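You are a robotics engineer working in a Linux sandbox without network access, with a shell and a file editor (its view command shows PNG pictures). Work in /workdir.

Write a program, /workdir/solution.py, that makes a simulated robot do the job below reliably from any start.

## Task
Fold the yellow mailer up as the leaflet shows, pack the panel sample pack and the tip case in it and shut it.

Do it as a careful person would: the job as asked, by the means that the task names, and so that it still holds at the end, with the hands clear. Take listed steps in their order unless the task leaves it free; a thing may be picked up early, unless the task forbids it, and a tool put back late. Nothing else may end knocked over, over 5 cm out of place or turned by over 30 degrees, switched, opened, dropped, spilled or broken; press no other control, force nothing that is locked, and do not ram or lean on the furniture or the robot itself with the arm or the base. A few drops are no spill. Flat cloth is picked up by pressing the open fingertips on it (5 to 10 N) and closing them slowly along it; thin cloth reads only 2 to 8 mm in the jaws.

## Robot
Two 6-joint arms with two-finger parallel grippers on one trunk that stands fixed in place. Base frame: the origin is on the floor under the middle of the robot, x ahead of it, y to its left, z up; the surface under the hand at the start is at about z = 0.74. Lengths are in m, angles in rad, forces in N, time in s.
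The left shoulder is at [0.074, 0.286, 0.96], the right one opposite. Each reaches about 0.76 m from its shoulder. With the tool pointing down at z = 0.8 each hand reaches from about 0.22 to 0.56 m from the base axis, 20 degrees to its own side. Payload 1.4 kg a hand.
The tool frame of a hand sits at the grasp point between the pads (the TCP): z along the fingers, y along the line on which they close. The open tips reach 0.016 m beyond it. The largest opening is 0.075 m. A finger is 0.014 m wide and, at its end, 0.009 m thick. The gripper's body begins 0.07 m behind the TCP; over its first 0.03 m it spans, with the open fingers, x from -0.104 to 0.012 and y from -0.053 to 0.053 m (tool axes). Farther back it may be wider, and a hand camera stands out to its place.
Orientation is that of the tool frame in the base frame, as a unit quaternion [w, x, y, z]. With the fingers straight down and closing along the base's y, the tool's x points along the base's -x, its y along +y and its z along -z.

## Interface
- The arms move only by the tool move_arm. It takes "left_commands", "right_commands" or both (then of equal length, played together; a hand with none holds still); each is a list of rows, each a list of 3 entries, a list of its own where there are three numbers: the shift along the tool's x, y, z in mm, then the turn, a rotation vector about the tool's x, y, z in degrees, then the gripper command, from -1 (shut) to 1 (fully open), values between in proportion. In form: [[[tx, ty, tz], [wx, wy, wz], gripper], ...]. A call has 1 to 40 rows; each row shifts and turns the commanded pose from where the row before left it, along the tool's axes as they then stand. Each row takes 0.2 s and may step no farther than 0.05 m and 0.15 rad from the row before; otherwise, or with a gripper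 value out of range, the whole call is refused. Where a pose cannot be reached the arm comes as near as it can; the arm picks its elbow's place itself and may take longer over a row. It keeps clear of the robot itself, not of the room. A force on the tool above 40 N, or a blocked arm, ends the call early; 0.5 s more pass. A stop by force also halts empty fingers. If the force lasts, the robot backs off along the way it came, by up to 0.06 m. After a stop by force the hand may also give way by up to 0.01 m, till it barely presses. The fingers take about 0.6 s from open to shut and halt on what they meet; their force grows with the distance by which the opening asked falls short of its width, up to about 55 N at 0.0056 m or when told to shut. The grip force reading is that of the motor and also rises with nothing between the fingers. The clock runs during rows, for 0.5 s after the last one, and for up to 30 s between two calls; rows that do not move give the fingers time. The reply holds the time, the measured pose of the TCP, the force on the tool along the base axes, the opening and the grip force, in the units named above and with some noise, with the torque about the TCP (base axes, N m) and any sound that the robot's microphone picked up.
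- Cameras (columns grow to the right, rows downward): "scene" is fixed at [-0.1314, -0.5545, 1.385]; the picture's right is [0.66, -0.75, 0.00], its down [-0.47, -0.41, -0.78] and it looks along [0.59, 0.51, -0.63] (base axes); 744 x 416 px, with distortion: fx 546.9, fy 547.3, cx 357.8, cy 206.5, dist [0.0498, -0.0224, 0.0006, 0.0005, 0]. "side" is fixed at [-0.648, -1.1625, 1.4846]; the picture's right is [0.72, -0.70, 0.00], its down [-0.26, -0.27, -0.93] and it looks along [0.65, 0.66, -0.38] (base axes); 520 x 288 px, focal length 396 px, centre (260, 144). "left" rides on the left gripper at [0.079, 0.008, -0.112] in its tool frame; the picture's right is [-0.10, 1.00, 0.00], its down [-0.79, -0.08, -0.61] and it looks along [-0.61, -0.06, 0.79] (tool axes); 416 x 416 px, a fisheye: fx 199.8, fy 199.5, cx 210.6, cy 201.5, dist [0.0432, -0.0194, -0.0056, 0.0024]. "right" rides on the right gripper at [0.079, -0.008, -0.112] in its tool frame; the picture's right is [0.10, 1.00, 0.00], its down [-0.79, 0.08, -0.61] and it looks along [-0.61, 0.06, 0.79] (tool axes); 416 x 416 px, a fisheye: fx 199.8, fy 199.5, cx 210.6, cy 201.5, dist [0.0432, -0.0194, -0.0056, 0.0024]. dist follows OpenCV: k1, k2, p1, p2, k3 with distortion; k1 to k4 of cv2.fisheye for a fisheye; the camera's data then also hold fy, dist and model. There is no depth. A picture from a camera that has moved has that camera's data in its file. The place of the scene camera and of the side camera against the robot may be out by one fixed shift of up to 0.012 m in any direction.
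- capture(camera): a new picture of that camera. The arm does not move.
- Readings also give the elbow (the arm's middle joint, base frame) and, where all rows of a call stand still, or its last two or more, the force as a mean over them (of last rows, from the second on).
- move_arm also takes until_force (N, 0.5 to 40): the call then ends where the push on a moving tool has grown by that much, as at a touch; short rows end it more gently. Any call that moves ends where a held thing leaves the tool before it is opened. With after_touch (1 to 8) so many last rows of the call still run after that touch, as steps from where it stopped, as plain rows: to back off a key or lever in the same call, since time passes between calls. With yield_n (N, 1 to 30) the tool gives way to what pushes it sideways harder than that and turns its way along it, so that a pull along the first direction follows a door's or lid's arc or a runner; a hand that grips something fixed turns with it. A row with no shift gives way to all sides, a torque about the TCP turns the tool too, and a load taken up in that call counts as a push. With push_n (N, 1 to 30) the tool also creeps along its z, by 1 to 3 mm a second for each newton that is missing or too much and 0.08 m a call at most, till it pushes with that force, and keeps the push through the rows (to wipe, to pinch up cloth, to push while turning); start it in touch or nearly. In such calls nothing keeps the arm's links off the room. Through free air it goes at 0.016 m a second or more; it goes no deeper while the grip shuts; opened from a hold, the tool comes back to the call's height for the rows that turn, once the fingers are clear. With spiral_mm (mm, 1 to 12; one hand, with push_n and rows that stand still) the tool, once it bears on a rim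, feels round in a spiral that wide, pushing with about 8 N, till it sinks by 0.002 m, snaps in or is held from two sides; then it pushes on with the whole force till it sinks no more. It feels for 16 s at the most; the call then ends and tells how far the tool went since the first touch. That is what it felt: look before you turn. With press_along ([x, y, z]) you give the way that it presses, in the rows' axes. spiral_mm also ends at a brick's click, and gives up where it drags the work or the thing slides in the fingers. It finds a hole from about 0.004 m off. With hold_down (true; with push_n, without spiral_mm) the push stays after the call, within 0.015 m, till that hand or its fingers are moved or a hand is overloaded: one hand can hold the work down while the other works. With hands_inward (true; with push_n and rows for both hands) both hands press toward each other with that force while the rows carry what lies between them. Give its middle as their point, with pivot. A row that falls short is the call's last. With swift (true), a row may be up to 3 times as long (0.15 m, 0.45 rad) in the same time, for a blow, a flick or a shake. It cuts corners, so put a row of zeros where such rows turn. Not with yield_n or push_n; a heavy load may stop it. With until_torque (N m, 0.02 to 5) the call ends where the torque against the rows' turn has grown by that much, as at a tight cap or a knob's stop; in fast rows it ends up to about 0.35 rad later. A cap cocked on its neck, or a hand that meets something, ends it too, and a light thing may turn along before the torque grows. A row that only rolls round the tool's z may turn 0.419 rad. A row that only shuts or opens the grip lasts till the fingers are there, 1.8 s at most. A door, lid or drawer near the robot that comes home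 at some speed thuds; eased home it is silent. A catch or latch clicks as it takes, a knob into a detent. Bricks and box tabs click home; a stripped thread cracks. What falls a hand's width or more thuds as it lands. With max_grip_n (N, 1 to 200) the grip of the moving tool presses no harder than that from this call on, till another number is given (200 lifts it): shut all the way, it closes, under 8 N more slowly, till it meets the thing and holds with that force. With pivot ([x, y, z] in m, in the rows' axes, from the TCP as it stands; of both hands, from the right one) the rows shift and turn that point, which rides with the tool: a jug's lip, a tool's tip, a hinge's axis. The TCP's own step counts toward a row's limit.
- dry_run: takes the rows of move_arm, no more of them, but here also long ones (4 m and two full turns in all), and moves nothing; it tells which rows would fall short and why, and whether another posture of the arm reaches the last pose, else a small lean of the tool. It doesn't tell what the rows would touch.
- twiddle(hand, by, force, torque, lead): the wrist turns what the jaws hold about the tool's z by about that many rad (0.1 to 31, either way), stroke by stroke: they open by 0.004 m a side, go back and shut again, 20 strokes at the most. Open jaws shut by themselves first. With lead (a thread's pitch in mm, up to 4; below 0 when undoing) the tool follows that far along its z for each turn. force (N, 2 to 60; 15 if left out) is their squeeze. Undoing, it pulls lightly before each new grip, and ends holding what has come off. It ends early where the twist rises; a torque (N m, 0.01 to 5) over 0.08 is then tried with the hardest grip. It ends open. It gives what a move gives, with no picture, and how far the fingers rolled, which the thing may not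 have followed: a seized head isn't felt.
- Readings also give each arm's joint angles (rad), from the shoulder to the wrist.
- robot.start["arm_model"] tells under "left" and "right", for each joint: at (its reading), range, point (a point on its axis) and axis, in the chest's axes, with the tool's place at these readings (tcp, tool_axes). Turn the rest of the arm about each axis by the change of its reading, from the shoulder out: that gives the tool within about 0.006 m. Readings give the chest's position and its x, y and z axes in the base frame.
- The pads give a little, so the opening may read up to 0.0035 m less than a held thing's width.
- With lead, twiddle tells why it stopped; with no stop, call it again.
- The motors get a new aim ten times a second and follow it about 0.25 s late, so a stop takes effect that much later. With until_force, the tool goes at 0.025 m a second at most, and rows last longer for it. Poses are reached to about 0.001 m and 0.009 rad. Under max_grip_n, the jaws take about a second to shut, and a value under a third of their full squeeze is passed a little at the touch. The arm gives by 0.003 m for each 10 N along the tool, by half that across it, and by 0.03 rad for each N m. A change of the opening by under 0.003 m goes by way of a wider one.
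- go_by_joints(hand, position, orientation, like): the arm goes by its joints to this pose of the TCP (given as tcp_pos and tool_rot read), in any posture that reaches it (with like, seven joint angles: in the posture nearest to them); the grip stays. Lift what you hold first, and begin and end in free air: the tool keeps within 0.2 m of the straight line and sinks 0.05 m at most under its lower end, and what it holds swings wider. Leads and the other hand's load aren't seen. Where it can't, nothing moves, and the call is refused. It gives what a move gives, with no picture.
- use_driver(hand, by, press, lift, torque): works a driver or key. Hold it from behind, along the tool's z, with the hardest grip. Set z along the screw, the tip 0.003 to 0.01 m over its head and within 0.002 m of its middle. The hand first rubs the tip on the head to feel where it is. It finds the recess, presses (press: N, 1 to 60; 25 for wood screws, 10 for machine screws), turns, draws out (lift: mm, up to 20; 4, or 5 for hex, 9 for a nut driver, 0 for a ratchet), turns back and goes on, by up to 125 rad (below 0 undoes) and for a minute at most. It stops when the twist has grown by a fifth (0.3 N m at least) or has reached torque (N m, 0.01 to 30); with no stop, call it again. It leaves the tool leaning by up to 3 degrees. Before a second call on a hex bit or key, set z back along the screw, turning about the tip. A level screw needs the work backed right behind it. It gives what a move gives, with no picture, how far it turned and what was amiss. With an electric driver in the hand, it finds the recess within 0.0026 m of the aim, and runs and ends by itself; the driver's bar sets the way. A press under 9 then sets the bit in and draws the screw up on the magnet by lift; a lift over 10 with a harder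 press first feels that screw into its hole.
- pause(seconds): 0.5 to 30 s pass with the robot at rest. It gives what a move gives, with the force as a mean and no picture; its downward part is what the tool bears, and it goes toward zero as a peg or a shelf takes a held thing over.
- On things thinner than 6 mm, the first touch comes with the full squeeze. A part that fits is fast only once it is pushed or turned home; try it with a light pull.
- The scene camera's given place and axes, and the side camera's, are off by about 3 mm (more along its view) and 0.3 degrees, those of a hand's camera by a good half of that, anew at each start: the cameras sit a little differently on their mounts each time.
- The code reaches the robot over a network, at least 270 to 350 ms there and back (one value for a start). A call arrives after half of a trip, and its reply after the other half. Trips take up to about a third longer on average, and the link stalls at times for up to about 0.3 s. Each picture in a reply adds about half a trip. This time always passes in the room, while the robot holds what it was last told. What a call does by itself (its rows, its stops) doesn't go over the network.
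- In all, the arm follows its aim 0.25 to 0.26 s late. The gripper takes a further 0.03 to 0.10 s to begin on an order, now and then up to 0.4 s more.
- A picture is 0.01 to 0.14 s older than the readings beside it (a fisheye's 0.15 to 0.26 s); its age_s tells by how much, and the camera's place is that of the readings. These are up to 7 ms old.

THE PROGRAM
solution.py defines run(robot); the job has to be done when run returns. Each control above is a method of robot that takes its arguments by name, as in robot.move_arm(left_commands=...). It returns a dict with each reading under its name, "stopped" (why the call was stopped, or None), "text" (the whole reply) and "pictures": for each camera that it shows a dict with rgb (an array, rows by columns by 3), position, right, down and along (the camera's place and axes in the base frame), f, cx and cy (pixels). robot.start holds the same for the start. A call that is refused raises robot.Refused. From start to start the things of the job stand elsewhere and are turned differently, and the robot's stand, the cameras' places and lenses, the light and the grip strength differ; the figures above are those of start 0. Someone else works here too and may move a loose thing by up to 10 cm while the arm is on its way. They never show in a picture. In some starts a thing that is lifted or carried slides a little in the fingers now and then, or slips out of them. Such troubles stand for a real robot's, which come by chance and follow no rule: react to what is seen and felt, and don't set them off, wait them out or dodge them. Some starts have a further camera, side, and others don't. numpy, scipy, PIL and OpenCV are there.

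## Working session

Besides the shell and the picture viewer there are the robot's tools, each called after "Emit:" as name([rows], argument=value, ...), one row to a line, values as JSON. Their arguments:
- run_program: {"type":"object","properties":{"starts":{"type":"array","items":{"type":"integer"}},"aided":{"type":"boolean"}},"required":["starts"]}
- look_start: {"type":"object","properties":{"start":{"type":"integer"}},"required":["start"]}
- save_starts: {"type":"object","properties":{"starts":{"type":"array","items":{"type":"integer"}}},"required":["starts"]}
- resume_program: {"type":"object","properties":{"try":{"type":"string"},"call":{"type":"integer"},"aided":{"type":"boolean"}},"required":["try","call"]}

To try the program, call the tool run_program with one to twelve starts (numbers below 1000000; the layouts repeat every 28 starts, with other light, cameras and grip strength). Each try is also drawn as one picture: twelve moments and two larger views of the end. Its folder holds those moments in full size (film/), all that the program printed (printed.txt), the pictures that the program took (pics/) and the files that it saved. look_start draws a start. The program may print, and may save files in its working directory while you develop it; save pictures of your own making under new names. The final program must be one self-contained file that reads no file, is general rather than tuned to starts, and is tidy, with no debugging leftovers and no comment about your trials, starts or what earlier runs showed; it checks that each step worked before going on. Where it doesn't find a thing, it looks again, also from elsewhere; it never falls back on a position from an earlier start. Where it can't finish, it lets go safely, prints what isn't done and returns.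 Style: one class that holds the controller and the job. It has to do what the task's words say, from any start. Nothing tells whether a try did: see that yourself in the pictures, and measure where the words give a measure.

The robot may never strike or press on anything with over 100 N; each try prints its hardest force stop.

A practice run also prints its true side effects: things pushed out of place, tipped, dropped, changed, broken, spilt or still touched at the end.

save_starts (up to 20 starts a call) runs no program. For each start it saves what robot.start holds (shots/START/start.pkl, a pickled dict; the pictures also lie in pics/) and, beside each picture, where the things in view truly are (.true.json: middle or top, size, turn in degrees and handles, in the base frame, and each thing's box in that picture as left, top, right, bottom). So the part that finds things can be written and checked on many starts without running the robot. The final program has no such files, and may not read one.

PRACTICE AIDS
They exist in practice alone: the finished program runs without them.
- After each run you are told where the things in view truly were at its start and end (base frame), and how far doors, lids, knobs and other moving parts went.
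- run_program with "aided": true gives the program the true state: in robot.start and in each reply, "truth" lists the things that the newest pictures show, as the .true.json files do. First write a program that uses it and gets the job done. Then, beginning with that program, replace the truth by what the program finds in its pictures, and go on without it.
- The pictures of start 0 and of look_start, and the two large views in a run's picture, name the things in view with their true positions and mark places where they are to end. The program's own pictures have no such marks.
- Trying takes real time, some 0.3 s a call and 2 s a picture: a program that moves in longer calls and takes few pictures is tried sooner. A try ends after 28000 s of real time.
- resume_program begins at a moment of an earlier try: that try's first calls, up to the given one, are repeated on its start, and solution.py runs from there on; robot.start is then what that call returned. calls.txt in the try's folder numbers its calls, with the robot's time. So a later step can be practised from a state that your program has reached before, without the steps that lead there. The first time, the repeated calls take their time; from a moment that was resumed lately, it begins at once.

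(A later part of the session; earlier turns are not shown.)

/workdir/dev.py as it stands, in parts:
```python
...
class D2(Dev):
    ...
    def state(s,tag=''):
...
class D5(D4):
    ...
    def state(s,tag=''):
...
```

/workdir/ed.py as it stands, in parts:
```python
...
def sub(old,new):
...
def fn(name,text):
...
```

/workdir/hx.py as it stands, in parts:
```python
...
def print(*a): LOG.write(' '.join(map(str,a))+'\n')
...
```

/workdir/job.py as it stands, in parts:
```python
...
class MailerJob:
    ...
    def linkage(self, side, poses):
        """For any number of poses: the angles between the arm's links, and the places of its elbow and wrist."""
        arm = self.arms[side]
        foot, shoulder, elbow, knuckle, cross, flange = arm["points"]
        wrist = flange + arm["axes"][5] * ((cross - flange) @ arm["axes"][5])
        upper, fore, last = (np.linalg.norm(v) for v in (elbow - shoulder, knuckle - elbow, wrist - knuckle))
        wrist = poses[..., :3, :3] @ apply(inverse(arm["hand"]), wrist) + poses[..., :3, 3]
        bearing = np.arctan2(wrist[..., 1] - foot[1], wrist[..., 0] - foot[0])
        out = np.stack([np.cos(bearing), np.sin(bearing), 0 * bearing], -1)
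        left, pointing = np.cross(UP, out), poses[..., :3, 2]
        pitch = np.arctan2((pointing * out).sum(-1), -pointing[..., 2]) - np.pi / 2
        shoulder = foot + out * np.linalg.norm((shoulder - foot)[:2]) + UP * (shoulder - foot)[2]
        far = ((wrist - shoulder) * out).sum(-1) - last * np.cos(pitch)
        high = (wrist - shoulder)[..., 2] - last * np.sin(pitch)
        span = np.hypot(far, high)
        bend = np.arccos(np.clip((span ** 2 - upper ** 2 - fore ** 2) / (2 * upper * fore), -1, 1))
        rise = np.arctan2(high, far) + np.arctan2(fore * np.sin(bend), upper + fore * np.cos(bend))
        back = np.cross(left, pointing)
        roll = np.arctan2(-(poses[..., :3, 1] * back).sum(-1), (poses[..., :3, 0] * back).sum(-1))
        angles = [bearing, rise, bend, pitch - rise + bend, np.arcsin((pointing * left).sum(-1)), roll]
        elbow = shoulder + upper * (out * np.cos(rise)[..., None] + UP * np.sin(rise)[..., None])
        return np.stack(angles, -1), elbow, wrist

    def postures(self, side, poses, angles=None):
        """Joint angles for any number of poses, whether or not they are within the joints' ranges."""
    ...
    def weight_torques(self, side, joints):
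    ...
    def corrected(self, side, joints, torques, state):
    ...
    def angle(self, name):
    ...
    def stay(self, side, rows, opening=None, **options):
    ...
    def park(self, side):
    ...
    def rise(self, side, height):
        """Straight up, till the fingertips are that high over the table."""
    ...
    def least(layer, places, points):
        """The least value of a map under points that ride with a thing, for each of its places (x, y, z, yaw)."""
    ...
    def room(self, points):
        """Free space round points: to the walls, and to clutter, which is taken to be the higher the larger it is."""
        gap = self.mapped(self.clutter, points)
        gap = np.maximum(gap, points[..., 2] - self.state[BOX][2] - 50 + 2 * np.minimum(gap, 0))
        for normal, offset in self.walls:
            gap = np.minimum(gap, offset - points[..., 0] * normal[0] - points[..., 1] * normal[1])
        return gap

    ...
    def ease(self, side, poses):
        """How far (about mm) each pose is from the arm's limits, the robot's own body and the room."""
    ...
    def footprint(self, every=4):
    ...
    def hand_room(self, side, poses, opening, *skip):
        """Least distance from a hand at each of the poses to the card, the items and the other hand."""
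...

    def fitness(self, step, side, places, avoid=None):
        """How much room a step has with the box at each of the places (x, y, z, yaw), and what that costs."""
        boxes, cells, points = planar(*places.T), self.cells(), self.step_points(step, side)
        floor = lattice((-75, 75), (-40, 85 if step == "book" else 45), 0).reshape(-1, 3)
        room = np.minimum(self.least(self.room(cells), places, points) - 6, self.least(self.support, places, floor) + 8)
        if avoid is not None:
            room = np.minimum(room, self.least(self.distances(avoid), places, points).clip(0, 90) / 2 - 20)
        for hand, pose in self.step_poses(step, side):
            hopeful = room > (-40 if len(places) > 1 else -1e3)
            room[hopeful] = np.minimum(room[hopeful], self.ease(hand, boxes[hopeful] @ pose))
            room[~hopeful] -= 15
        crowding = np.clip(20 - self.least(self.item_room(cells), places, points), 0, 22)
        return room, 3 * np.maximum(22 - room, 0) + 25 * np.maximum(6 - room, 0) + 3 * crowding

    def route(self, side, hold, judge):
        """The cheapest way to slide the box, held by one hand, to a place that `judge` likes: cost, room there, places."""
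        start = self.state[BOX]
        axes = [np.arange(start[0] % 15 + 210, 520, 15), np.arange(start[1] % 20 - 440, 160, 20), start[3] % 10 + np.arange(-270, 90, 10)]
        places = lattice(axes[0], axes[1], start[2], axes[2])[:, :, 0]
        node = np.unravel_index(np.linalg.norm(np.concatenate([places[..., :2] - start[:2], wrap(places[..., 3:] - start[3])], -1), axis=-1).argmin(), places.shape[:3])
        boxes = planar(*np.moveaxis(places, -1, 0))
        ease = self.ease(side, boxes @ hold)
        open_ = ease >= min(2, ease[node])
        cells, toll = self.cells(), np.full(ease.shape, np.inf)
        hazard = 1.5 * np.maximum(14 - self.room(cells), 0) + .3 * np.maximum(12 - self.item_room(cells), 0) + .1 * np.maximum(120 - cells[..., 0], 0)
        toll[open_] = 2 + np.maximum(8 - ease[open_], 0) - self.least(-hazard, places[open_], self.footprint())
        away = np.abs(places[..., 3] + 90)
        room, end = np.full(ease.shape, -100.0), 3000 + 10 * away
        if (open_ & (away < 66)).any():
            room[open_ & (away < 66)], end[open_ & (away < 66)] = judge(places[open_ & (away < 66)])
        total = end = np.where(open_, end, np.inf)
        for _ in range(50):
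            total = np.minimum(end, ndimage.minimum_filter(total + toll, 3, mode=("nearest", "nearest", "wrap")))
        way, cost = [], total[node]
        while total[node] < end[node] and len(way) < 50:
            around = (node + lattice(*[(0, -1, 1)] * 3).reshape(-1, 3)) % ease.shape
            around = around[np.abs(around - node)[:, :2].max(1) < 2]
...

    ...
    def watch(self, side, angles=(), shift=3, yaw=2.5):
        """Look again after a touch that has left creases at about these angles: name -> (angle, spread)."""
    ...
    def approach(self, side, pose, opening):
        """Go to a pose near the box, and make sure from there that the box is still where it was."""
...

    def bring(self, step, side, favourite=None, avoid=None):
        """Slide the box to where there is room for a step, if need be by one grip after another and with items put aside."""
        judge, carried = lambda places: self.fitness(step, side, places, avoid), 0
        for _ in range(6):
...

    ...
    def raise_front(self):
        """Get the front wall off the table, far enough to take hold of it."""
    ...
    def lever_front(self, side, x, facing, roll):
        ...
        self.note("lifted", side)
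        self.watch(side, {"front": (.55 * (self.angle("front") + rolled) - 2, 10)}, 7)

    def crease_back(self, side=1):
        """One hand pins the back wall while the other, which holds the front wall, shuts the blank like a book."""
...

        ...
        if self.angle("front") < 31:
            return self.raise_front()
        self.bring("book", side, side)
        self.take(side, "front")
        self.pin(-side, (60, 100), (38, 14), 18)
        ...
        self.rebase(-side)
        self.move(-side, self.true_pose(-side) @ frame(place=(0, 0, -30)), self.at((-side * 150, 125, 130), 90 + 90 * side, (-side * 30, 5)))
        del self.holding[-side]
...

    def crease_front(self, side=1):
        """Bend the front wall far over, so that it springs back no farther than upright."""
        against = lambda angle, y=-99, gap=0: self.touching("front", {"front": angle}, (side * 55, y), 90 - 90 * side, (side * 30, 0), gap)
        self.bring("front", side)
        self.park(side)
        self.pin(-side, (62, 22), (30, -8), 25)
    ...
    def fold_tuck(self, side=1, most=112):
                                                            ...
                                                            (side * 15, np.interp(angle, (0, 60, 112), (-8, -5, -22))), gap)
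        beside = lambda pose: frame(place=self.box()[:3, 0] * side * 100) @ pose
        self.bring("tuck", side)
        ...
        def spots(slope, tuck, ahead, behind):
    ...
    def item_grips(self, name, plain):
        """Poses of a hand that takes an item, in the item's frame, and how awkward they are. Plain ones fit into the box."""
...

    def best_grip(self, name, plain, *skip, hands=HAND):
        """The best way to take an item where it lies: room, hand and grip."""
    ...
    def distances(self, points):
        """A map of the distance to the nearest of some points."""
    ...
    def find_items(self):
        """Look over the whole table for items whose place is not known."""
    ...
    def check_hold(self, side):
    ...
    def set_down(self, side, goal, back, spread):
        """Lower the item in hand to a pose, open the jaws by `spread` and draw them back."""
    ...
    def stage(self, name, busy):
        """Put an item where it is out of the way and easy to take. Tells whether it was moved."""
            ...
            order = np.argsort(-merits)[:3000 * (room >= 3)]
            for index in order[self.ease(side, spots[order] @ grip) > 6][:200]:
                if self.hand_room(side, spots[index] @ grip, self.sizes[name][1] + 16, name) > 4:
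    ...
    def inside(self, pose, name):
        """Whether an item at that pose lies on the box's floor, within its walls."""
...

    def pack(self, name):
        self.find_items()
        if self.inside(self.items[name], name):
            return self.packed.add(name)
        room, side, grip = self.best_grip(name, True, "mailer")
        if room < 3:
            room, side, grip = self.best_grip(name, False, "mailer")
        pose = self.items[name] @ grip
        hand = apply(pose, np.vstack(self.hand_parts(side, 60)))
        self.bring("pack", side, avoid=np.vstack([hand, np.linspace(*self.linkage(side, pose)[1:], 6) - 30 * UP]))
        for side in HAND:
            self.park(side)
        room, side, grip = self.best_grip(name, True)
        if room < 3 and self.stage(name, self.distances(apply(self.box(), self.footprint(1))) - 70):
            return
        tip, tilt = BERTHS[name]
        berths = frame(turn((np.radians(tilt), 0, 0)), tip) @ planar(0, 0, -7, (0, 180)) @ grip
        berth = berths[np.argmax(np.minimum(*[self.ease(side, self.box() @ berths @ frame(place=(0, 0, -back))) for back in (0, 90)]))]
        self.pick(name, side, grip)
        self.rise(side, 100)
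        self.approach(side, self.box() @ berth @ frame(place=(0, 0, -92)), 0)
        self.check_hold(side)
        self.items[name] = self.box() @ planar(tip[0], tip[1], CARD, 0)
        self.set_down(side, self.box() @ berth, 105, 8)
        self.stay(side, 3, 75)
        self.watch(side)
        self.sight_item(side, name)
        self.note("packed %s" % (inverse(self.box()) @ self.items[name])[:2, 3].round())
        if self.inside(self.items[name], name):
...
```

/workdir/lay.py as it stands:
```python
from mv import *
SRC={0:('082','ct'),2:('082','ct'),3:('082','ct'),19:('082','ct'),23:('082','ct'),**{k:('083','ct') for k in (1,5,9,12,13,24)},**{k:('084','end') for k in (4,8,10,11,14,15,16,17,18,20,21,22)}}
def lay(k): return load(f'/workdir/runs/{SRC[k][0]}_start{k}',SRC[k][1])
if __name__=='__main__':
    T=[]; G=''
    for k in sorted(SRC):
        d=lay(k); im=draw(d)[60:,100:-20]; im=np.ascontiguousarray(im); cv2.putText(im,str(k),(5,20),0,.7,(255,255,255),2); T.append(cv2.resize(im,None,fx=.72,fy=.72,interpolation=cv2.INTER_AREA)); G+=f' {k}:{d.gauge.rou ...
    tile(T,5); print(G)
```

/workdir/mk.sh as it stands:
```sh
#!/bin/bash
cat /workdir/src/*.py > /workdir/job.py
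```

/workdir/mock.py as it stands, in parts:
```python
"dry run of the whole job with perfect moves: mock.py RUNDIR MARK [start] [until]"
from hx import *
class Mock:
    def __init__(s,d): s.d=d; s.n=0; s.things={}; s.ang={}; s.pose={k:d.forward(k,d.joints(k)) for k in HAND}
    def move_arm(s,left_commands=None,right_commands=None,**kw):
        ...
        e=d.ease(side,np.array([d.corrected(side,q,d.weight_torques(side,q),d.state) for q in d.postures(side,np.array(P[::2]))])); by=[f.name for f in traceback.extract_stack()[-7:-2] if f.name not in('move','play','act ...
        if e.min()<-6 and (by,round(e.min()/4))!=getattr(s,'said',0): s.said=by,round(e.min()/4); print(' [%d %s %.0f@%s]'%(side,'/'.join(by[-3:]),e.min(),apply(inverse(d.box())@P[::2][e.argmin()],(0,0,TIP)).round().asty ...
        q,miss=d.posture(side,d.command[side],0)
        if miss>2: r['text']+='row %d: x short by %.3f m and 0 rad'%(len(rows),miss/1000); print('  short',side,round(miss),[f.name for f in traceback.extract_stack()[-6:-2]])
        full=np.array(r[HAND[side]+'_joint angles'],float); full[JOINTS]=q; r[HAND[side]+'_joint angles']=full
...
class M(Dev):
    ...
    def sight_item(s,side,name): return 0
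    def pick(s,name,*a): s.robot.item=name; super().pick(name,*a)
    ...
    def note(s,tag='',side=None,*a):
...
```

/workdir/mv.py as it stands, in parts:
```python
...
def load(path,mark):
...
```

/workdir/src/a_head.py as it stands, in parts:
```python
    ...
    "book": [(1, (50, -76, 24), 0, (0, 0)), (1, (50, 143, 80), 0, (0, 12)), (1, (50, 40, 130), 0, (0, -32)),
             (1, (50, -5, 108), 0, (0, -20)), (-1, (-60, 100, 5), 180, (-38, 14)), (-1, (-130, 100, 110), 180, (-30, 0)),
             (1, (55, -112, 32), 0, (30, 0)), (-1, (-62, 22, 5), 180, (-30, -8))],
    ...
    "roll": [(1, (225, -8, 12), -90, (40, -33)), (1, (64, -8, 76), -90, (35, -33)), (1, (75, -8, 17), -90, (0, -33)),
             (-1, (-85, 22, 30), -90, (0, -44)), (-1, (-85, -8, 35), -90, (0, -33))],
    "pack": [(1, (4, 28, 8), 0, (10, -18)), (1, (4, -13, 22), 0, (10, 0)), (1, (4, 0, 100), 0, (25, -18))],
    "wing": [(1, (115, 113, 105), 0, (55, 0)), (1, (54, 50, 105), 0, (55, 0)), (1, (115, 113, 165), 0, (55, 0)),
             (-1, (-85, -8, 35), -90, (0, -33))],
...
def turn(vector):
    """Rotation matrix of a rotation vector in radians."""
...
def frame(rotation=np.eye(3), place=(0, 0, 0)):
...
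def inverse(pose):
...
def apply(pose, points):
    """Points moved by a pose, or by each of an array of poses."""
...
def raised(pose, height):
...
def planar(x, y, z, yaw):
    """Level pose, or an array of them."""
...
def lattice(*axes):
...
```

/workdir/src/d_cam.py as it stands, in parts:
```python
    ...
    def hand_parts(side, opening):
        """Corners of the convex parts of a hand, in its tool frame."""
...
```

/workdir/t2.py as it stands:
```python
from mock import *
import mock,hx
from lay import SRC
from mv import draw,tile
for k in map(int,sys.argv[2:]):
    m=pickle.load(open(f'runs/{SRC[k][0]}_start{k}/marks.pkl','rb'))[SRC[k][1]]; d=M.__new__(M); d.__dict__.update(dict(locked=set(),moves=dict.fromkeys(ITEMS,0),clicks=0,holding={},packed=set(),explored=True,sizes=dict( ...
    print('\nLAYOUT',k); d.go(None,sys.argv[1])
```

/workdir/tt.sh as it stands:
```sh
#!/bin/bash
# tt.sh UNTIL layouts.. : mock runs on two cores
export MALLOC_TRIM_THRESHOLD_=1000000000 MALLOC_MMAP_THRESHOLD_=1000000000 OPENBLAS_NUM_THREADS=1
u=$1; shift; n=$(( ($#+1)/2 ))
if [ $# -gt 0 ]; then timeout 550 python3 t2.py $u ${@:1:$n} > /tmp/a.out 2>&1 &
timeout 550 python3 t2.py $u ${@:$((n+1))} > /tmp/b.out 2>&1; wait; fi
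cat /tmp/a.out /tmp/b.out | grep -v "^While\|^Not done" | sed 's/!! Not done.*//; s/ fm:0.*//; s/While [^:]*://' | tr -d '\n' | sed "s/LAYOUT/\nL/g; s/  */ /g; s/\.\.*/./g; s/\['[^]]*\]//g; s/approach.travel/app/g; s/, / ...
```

View /workdir/v/a.png

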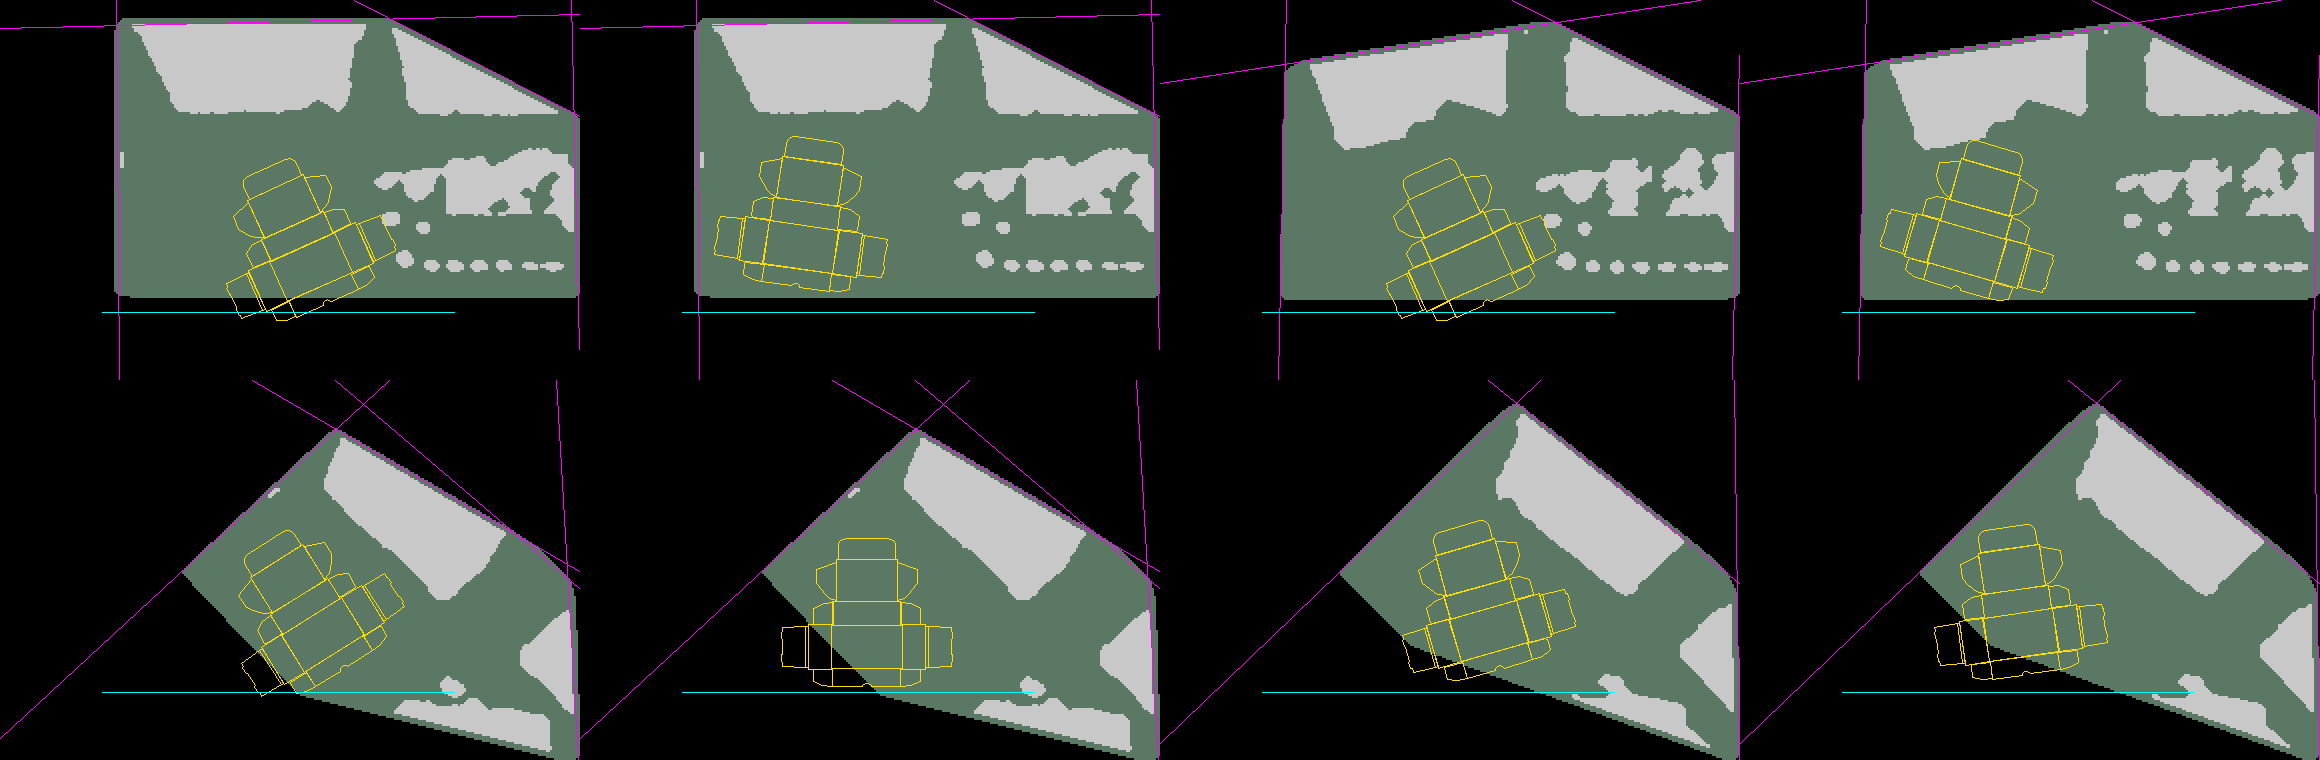

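```bash
cd /workdir; cat > /tmp/e.py <<'E'
from ed import *
sub('''    def route(self, side, hold, judge):''','''    def better_side(self, step):
        """The hand that has more room for a step, with the box at its best place."""
        places = lattice(np.arange(260, 440, 15), np.arange(-260, 200, 20), self.state[BOX][2], np.arange(-150, -25, 10)).reshape(-1, 4)
        return max(HAND, key=lambda side: min(self.fitness(step, side, places)[0].max(), 15) + side)

    def route(self, side, hold, judge):''')
sub('''    def crease_back(self, side=1):''','''    def crease_back(self):''')
sub('''            return self.raise_front()
''','''            return self.raise_front()
        side = self.better_side("book")
''')
sub('''    def crease_front(self, side=1):''','''    def crease_front(self):''')
sub('''        self.bring("front", side)
''','''        side = self.better_side("book")
        self.bring("front", side)
''')
sub('''(.55 * (self.angle("front") + rolled) - 2, 10)''','''(.56 * (self.angle("front") + rolled), 10)''')
E
python3 /tmp/e.py; python3 - <<'E'
s=open('/workdir/mock.py').read()
s=s.replace("print(' [%d %s %.0f@%s]'%(side,'/'.join(by[-3:]),e.min(),","q=d.postures(side,P[::2][e.argmin()]); print(' [%d %s %s@%s]'%(side,'/'.join(by[-2:]),why(d,side,d.corrected(side,q,d.weight_torques(side,q),d.state)),").replace("from hx import *","from hx import *\nfrom dg import why")
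s=s.replace("print('  short',side,round(miss),[f.name for f in traceback.extract_stack()[-6:-2]])","print('  short',side,round(miss),traceback.extract_stack()[-4].name,why(d,side,d.command[side]))")
open('/workdir/mock.py','w').write(s)
s=open('/workdir/lay.py').read().replace("def lay(k)","SRC.update({k:('085','rfw') for k in (0,1,2,4,9,19,21,23,24)})\ndef lay(k)"); open('/workdir/lay.py','w').write(s)
E
./tt.sh sl 3 4 8 9 13 19 21 5
```

```text
L 3.rfw2 .c+ c+ .c- .c- [-1 roll_side/grip_back_ear span:-6@[-87,42,49]] short -1 48 grip_back_ear span:-17!! the left arm fell short.rrw2 short -1 48 grip_back_ear span:-17!! the left arm fell short.rrw3 short -1 48 grip_back_ear span:-17!! the left arm fell short.
L 4.rfw2 rfw3 rfw4 . [1 stage/travel j3:-6@[210,249,177]]c- room book 2 [ 316. 135. 745. -107.]c- .c+ .c- .c- .c+ .c- .c- .c+ .c+ .
L 8.rfw2 .c+ room book 2 [ 319. -130. 743. 284.] [-1 crease_back room:-34@[-150,128,132]] [-1 park/travel room:-24@[-166,120,160]]c+ . [1 stage/travel span:-17@[153,242,132]]c+ .c+ .c- .c+ .c+ .c+ .c+ .c- .c- [-1 fold_wing/let_go j3:-32@[-86,-42,105]] short -1 83 let_go j3:-32!! the left arm fell short. [-1 recover/let_go j3:-35@[-76,-83,174]] short -1 66 let_go j3:-35flw2 .c+ .
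L 9.rfw2 .c+ room book 3 [ 318. -118. 744. -78.] [1 crease_back/let_go plate:-8@[-81,-72,22]]c+ .c+ [-1 app room:-18@[-318,63,295]].c- .c- [1 roll_side room:-18@[201,-1,15]] [1 roll_side room:-18@[199,0,21]].c+ ptc2 .c- [-1 pick/travel room:-22@[-236,-230,313]].c- .c- .c- .c+ .
L 13.rfw2 . [-1 pick/travel room:-18@[-199,-372,314]]c+ .c+ .c- .c- .c+ .c+ ptc2 c+ [-1 pick/travel room:-15@[-395,-271,337]] [-1 pack/set_down span:-17@[7,19,40]] short -1 39 set_down span:-17!! the left arm fell short. [-1 let_go/rise span:-17@[-14,-19,117]] short -1 23 rise span:-17 [-1 let_go/rise span:-17@[-17,-25,116]] [-1 let_go/travel span:-17@[-36,-23,112]] [-1 park/travel room:-15@[-387,-245,334]]ptc3 . [-1 app span:-6@[-83,-22,177]]c- [-1 pick/travel room:-22@[-230,-286,306]].c- .c- .c- [-1 fold_wing/let_go plate:-8@[-82,-54,76]].c+ .
L 19.rfw2 .c- room book 3 [ 316. 134. 740. -102.]c- . [-1 app room:-8@[-109,-98,169]].c- .c- .c- .c+ . [-1 stage/set_down plate:-14@[-340,-12,43]]ptc2 short -1 5 set_down span:-17 short -1 5 settle span:-17 short -1 5 settle span:-17 short -1 5 settle span:-17 short -1 4 set_down span:-17 short -1 39 set_down span:-17!! the left arm fell short. [-1 recover/let_go j3:-8@[5,-27,186]] short -1 45 let_go j3:-26ptc3 . short -1 59 set_down j3:-19!! the left arm fell short. short -1 55 let_go j3:-29psp2 .c- .c- .
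L 21.rfw2 rfw3 rfw4 .c+ room book -11 [ 319. -136. 739. 284.] [-1 crease_back room:-30@[-144,136,135]] [-1 park/travel room:-21@[-160,127,164]]c+ .c+ room ears 2 [ 335. -256. 739. 264.] [-1 app room:-10@[-158,109,92]] [-1 fold_ear/push_ear room:-10@[-157,110,31]]. [-1 fold_ear/push_ear room:-17@[-139,-75,26]].c- .c- .c+ [-1 roll_side room:-23@[-187,3,20]].c- .c- .c- .c+ .c+ .
L 5.rfw2 .c+ c+ .c+ [-1 app room:-20@[-383,46,302]].c- .c- .c+ . nudge 1 item [-52. 0.] -69 -69ptc2 c- [-1 park/travel room:-25@[-251,-346,351]] nudge 1 item [-52. 0.] -69 -69ptc3 [-1 pick/travel room:-7@[-251,-417,287]] [-1 stage/set_down j3:-18@[-6,-193,55]] short -1 33 set_down j3:-18!! the left arm fell short. [-1 recover/let_go j3:-57@[45,-165,111]] short -1 147 let_go j3:-58.
```

```bash
cd /workdir; cat > /tmp/e.py <<'E'
from ed import *
sub('''        angles = [bearing, rise, bend, pitch''','''        angles = [bearing, rise, bend - np.maximum(span - upper - fore, 0) / 60, pitch''')
sub('''(-1, (-130, 100, 110), 180, (-30, 0)),''','''(-1, (-150, 115, 130), 180, (-30, -8)),''')
sub('''self.at((-side * 150, 125, 130), 90 + 90 * side, (-side * 30, 5)))''','''self.at((-side * 115, 114, 85), 90 + 90 * side, (-side * 34, 4)),
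                  self.at((-side * 150, 115, 130), 90 + 90 * side, (-side * 30, -8)))''')
sub('''(-1, (-85, 22, 30), -90, (0, -44)), (-1, (-85, -8, 35), -90, (0, -33))],''','''(-1, (-85, 22, 30), -90, (0, -44)), (-1, (-87, 42, 49), -90, (0, -21)), (-1, (-87, 24, 125), -90, (0, -21))],''')
sub('''    "pack": [(1, (4, 28, 8), 0, (10, -18)), (1, (4, -13, 22), 0, (10, 0)), (1, (4, 0, 100), 0, (25, -18))],
''','''    "pack": [],
''')
sub('''            room[open_ & (away < 66)], end[open_ & (away < 66)] = judge(places[open_ & (away < 66)])
''','''            room[goals], end[goals] = judge(places[goals])
            end[goals] += 25 * np.maximum(-self.ease(side, raised(boxes[goals] @ hold @ frame(place=(0, 0, -55)), 25)), 0)
''')
sub('''        if (open_ & (away < 66)).any():
''','''        goals = open_ & (away < 66)
        if goals.any():
''')
sub('''    def fitness(self, step, side, places, avoid=None):
        """How much room a step has with the box at each of the places (x, y, z, yaw), and what that costs."""''','''    def fitness(self, step, side, places, load=None):
        """How much room a step has with the box at each of the places (x, y, z, yaw), and what that costs.

        A load is the name of an item to be packed and the grip by which it is taken.
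        """''')
sub('''        if avoid is not None:
            room = np.minimum(room, self.least(self.distances(avoid), places, points).clip(0, 90) / 2 - 20)
''','''        if load:
            pose = self.items[load[0]] @ load[1]
            arm = np.vstack([apply(pose, np.vstack(self.hand_parts(side, 60))), np.linspace(*self.linkage(side, pose)[1:], 12)])
            room = np.minimum.reduce([room, self.least(self.distances(arm), places, points).clip(0, 90) / 2 - 20,
                                      self.berths(side, *load, boxes)[1].max(0)])
''')
sub('''favourite=None, avoid=None):''','''favourite=None, load=None):''')
sub('''self.fitness(step, side, places, avoid), 0''','''self.fitness(step, side, places, load), 0''')
fn('best_grip','''
    def berths(self, side, name, grip, box):
        """The two poses at a box in which a hand can let an item go, and the room that each has."""
        tip, tilt = BERTHS[name]
        poses = np.array([frame(turn((np.radians(tilt), 0, 0)), tip) @ planar(0, 0, -7, flip) @ grip for flip in (0, 180)])
        return poses, np.array([np.minimum(*(self.ease(side, box @ pose @ frame(place=(0, 0, -back))) for back in (0, 105))) for pose in poses])

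    def best_grip(self, name, plain, *skip, hands=HAND):
        """The best way to take an item where it lies: room, hand and grip. A plain grip must also reach the box, unless that is skipped."""
        grips, awkward = self.item_grips(name, plain)
        poses, choices = self.items[name] @ grips, []
        for side in hands:
            room = np.minimum.reduce([self.ease(side, poses), self.ease(side, raised(poses @ frame(place=(0, 0, -50)), 20)) + 6,
                                      2 * self.hand_room(side, poses, self.sizes[name][1] + 20, name, *skip) + 2])
            if plain and "mailer" not in skip:
                room = np.minimum(room, self.berths(side, name, grips, self.box())[1].max(0) + 5)
            best = np.argmax(np.minimum(room, 22) - awkward - 20 * (room < 2))
            choices.append((min(room[best], 22) - awkward[best] - 20 * (room[best] < 2), side, room[best], grips[best]))
        _, side, room, grip = max(choices)
        return room, side, grip
''')
fn('pack','''
    def pack(self, name):
        self.find_items()
        if self.inside(self.items[name], name):
            return self.packed.add(name)
        room, side, grip = self.best_grip(name, True, "mailer")
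        if room >= 3:
            self.bring("pack", side, load=(name, grip))
        for side in HAND:
            self.park(side)
        room, side, grip = self.best_grip(name, True)
        if room < 3 and self.stage(name, self.distances(apply(self.box(), self.footprint(1))) - 70):
            return
        berths, rooms = self.berths(side, name, grip, self.box())
        berth = berths[rooms.argmax()]
        self.pick(name, side, grip)
        self.rise(side, 100)
        self.approach(side, self.box() @ berth @ frame(place=(0, 0, -92)), 0)
        self.check_hold(side)
        self.items[name] = self.box() @ planar(*BERTHS[name][0][:2], CARD, 0)
        self.set_down(side, self.box() @ berth, 105, 8)
        self.stay(side, 3, 75)
        self.watch(side)
        self.sight_item(side, name)
        self.note("packed %s" % (inverse(self.box()) @ self.items[name])[:2, 3].round())
        if self.inside(self.items[name], name):
            self.packed.add(name)
''')
sub('''            for index in order[self.ease(side, spots[order] @ grip) > 6][:200]:''','''            clear = np.minimum(self.ease(side, spots[order] @ grip), self.ease(side, raised(spots[order] @ grip @ frame(place=(0, 0, -50)), 20)))
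            for index in order[clear > 6][:200]:''')
sub('''        self.box()[:3, 0] * side * 100''' if 0 else '''        """Free space round points: to the walls''','''        """Free space round points: to the walls''')
E
python3 /tmp/e.py; sed -i "s/e.min()<-6 and/e.min()<(-6 if 'travel' not in by else -25) and/" mock.py; ./tt.sh sl 3 8 13 19
```

```text
L 3.rfw2 .c+ c+ .c- .c- .c+ . nudge 1 item [ 0. -13.] -455 -149ptc2 ptc3 .c- .c- .c- .c+ .c+ .
L 8.rfw2 .c+ room book -2 [ 319. -130. 743. 284.] [-1 crease_back room:-9@[-84,112,46]]c+ .c+ .c+ .c- .c+ .c+ .c+ .c+ .c- .c- [-1 fold_wing/let_go plate:-10@[-86,-43,75]] short -1 9 let_go j3:-9.c+ .
L 13.rfw2 .c+ .c+ .c- .c- .c+ .ptc2 .c+ [-1 pick/travel room:-30@[-294,171,307]].c+ .c- .c+ .
L 19.rfw2 .c- room book 3 [ 316. 134. 740. -102.]c- .c- .c- .c- .c+ .ptc2 c- .c- .
```

```bash
cd /workdir; rm -f runs/08[0-4]*/shots.pkl; cat solution.py
```

```text
import sys; sys.path.insert(0,'/workdir')
from hx import *
def run(robot):
  print(os.cpu_count(),os.environ.get('OPENBLAS_NUM_THREADS'),os.uname().nodename)
  d=Dev(robot); d.go(tries=4)
```

Emit:
run_program(starts=[0,1,2,3,4,8,9,13,19,21,23,24], aided=true)

```text
start 0: the program ran to its end; ended at 38 s after 21 calls; force stops 0; side effects: none; picture: runs/086_start0/film.png
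truly, at the start (base frame, m): yellow mailer middle [0.332, -0.103, 0.741], turned 138.0 degrees; panel sample pack middle [0.489, 0.055, 0.749], turned 30.0 degrees; yellow mailer inside top [0.329, -0.106, 0.743], turned 138.0 degrees; tip case middle [0.597, -0.129, 0.748], turned 121.0 degrees; yellow mailer left back ear middle [0.358, -0.236, 0.741], turned to 0.0 degrees (shut 90.0, open 0.0); yellow mailer back wall middle [0.276, -0.165, 0.741], turned to -0.0 degrees (shut 90.0, open 0.0); yellow mailer left lid wing middle [0.294, -0.292, 0.741], turned to 0.0 degrees (shut 90.0, open 0.0); yellow mailer right front ear middle [0.307, 0.031, 0.741], turned to -0.0 degrees (shut 90.0, open 0.0); yellow mailer left outer wall middle [0.42, -0.182, 0.741], turned to -0.0 degrees (shut 90.0, open 0.0); yellow mailer right wall top middle [0.22, -0.002, 0.741], turned to -0.0 degrees (shut 90.0, open 0.0); yellow mailer right inner wall middle [0.196, 0.02, 0.741], turned to -0.0 degrees (shut 90.0, open 0.0); yellow mailer lid middle [0.221, -0.226, 0.741], turned to -0.0 degrees (shut 90.0, open 0.0); yellow mailer right outer wall middle [0.245, -0.024, 0.741], turned to -0.0 degrees (shut 90.0, open 0.0); yellow mailer left wall top middle [0.444, -0.204, 0.741], turned to 0.0 degrees (shut 90.0, open 0.0); yellow mailer left inner wall middle [0.468, -0.225, 0.741], turned to 0.0 degrees (shut 90.0, open 0.0); yellow mailer left front ear middle [0.468, -0.115, 0.741], turned to -0.0 degrees (shut 90.0, open 0.0)
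truly, at the end (base frame, m): yellow mailer middle [0.332, -0.103, 0.741], turned 138.0 degrees; panel sample pack middle [0.489, 0.055, 0.749], turned 30.0 degrees; yellow mailer inside top [0.329, -0.106, 0.743], turned 138.0 degrees; tip case middle [0.597, -0.129, 0.748], turned 121.0 degrees; yellow mailer right front ear middle [0.307, 0.031, 0.741], turned to -0.0 degrees (shut 90.0, open 0.0); yellow mailer right wall top middle [0.22, -0.002, 0.741], turned to -0.0 degrees (shut 90.0, open 0.0); yellow mailer right inner wall middle [0.196, 0.02, 0.741], turned to -0.0 degrees (shut 90.0, open 0.0); yellow mailer right outer wall middle [0.245, -0.024, 0.741], turned to -0.0 degrees (shut 90.0, open 0.0); yellow mailer front wall middle [0.388, -0.041, 0.741], turned to 0.0 degrees (shut 90.0, open 0.0); yellow mailer right back ear middle [0.196, -0.091, 0.741], turned to 0.0 degrees (shut 90.0, open 0.0); driver card middle [0.191, -0.424, 0.76], turned -130.0 degrees; yellow mailer left lid wing middle [0.294, -0.292, 0.741], turned to 0.0 degrees (shut 90.0, open 0.0); yellow mailer tuck flap middle [0.169, -0.284, 0.741], turned to -0.0 degrees (shut 90.0, open 0.0); yellow mailer lid middle [0.221, -0.226, 0.741], turned to -0.0 degrees (shut 90.0, open 0.0); wire spool middle [0.124, -0.477, 0.757], turned -135.0 degrees; yellow mailer back wall middle [0.276, -0.165, 0.741], turned to -0.0 degrees (shut 90.0, open 0.0)
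truly, parts that move: yellow mailer left back ear turns from 90 (shut) to 0 (open) degrees: 0 at the start, 0 to 0 on the way, 0 at the end; yellow mailer back wall turns from 90 (shut) to 0 (open) degrees: -0 at the start, -0 to -0 on the way, -0 at the end; yellow mailer left lid wing turns from 90 (shut) to 0 (open) degrees: 0 at the start, 0 to 0 on the way, 0 at the end; yellow mailer right front ear turns from 90 (shut) to 0 (open) degrees: -0 at the start, -0 to -0 on the way, -0 at the end; yellow mailer left outer wall turns from 90 (shut) to 0 (open) degrees: -0 at the start, -0 to -0 on the way, -0 at the end; yellow mailer right wall top turns from 90 (shut) to 0 (open) degrees: -0 at the start, -0 to -0 on the way, -0 at the end; yellow mailer right inner wall turns from 90 (shut) to 0 (open) degrees: -0 at the start, -0 to -0 on the way, -0 at the end; yellow mailer lid turns from 90 (shut) to 0 (open) degrees: -0 at the start, -0 to -0 on the way, -0 at the end
While finding the mailer: the left arm has no room.
While finding the mailer: the left arm has no room.
While finding the mailer: the left arm has no room.
While finding the mailer: the left arm has no room.
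Not done: finding the mailer, raising the front wall, folding the back wall, folding the f
 fm:4

start 1: the program ran to its end; ended at 39 s after 21 calls; force stops 0; side effects: none; picture: runs/086_start1/film.png
truly, at the start (base frame, m): yellow mailer middle [0.287, -0.122, 0.741], turned -132.0 degrees; panel sample pack middle [0.623, -0.005, 0.749], turned -141.0 degrees; yellow mailer inside top [0.29, -0.125, 0.743], turned -132.0 degrees; tip case middle [0.505, -0.025, 0.748], turned 100.0 degrees; yellow mailer back wall middle [0.349, -0.179, 0.741], turned to -0.0 degrees (shut 90.0, open 0.0); yellow mailer lid middle [0.41, -0.234, 0.741], turned to -0.0 degrees (shut 90.0, open 0.0); yellow mailer right back ear middle [0.275, -0.258, 0.741], turned to 0.0 degrees (shut 90.0, open 0.0); yellow mailer right lid wing middle [0.344, -0.307, 0.741], turned to 0.0 degrees (shut 90.0, open 0.0); yellow mailer right outer wall middle [0.208, -0.21, 0.741], turned to -0.0 degrees (shut 90.0, open 0.0); yellow mailer left front ear middle [0.299, 0.013, 0.741], turned to -0.0 degrees (shut 90.0, open 0.0); yellow mailer left back ear middle [0.421, -0.097, 0.741], turned to 0.0 degrees (shut 90.0, open 0.0); yellow mailer left lid wing middle [0.476, -0.161, 0.741], turned to 0.0 degrees (shut 90.0, open 0.0); yellow mailer tuck flap middle [0.468, -0.286, 0.741], turned to -0.0 degrees (shut 90.0, open 0.0); yellow mailer right wall top middle [0.186, -0.234, 0.741], turned to 0.0 degrees (shut 90.0, open 0.0); yellow mailer left inner wall middle [0.41, 0.013, 0.741], turned to 0.0 degrees (shut 90.0, open 0.0); yellow mailer left wall top middle [0.388, -0.011, 0.741], turned to 0.0 degrees (shut 90.0, open 0.0)
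truly, at the end (base frame, m): yellow mailer middle [0.287, -0.122, 0.741], turned -132.0 degrees; panel sample pack middle [0.623, -0.005, 0.749], turned -141.0 degrees; yellow mailer inside top [0.29, -0.125, 0.743], turned -132.0 degrees; tip case middle [0.505, -0.025, 0.748], turned 100.0 degrees; yellow mailer left front ear middle [0.299, 0.013, 0.741], turned to -0.0 degrees (shut 90.0, open 0.0); yellow mailer left inner wall middle [0.41, 0.013, 0.741], turned to 0.0 degrees (shut 90.0, open 0.0); yellow mailer left wall top middle [0.388, -0.011, 0.741], turned to 0.0 degrees (shut 90.0, open 0.0); yellow mailer left outer wall middle [0.366, -0.035, 0.741], turned to -0.0 degrees (shut 90.0, open 0.0); yellow mailer front wall middle [0.225, -0.067, 0.741], turned to 0.0 degrees (shut 90.0, open 0.0); driver card middle [0.191, -0.424, 0.76], turned -130.0 degrees; yellow mailer left back ear middle [0.421, -0.097, 0.741], turned to 0.0 degrees (shut 90.0, open 0.0); yellow mailer right back ear middle [0.275, -0.258, 0.741], turned to 0.0 degrees (shut 90.0, open 0.0); yellow mailer right inner wall middle [0.164, -0.258, 0.741], turned to 0.0 degrees (shut 90.0, open 0.0); yellow mailer right lid wing middle [0.344, -0.307, 0.741], turned to 0.0 degrees (shut 90.0, open 0.0); yellow mailer right wall top middle [0.186, -0.234, 0.741], turned to 0.0 degrees (shut 90.0, open 0.0); yellow mailer right outer wall middle [0.208, -0.21, 0.741], turned to -0.0 degrees (shut 90.0, open 0.0)
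truly, parts that move: yellow mailer back wall turns from 90 (shut) to 0 (open) degrees: -0 at the start, -0 to -0 on the way, -0 at the end; yellow mailer lid turns from 90 (shut) to 0 (open) degrees: -0 at the start, -0 to -0 on the way, -0 at the end; yellow mailer right back ear turns from 90 (shut) to 0 (open) degrees: 0 at the start, 0 to 0 on the way, 0 at the end; yellow mailer right lid wing turns from 90 (shut) to 0 (open) degrees: 0 at the start, 0 to 0 on the way, 0 at the end; yellow mailer right outer wall turns from 90 (shut) to 0 (open) degrees: -0 at the start, -0 to -0 on the way, -0 at the end; yellow mailer left front ear turns from 90 (shut) to 0 (open) degrees: -0 at the start, -0 to -0 on the way, -0 at the end; yellow mailer left back ear turns from 90 (shut) to 0 (open) degrees: 0 at the start, 0 to 0 on the way, 0 at the end; yellow mailer left lid wing turns from 90 (shut) to 0 (open) degrees: 0 at the start, 0 to 0 on the way, 0 at the end
While finding the mailer: the left arm has no room.
While finding the mailer: the left arm has no room.
While finding the mailer: the left arm has no room.
While finding the mailer: the left arm has no room.
Not done: finding the mailer, raising the front wall, folding the back wall, folding the f
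 fm:4

start 2: the program ran to its end; ended at 41 s after 22 calls; force stops 0; side effects: none; picture: runs/086_start2/film.png
truly, at the start (base frame, m): yellow mailer middle [0.264, -0.273, 0.741], turned -97.0 degrees; panel sample pack middle [0.328, -0.032, 0.749], turned 83.0 degrees; yellow mailer inside top [0.268, -0.274, 0.743], turned -97.0 degrees; tip case middle [0.451, -0.114, 0.748], turned 148.0 degrees; yellow mailer left inner wall middle [0.285, -0.091, 0.741], turned to 0.0 degrees (shut 90.0, open 0.0); yellow mailer left wall top middle [0.281, -0.123, 0.741], turned to 0.0 degrees (shut 90.0, open 0.0); yellow mailer left outer wall middle [0.278, -0.156, 0.741], turned to 0.0 degrees (shut 90.0, open 0.0); yellow mailer left front ear middle [0.195, -0.156, 0.741], turned to -0.0 degrees (shut 90.0, open 0.0); yellow mailer left back ear middle [0.358, -0.175, 0.741], turned to 0.0 degrees (shut 90.0, open 0.0); yellow mailer back wall middle [0.347, -0.283, 0.741], turned to -0.0 degrees (shut 90.0, open 0.0); yellow mailer front wall middle [0.181, -0.264, 0.741], turned to 0.0 degrees (shut 90.0, open 0.0); yellow mailer right outer wall middle [0.251, -0.391, 0.741], turned to -0.0 degrees (shut 90.0, open 0.0); yellow mailer left lid wing middle [0.44, -0.194, 0.741], turned to 0.0 degrees (shut 90.0, open 0.0); yellow mailer right back ear middle [0.333, -0.391, 0.741], turned to 0.0 degrees (shut 90.0, open 0.0); yellow mailer right front ear middle [0.17, -0.372, 0.741], turned to -0.0 degrees (shut 90.0, open 0.0); yellow mailer right wall top middle [0.247, -0.423, 0.741], turned to 0.0 degrees (shut 90.0, open 0.0)
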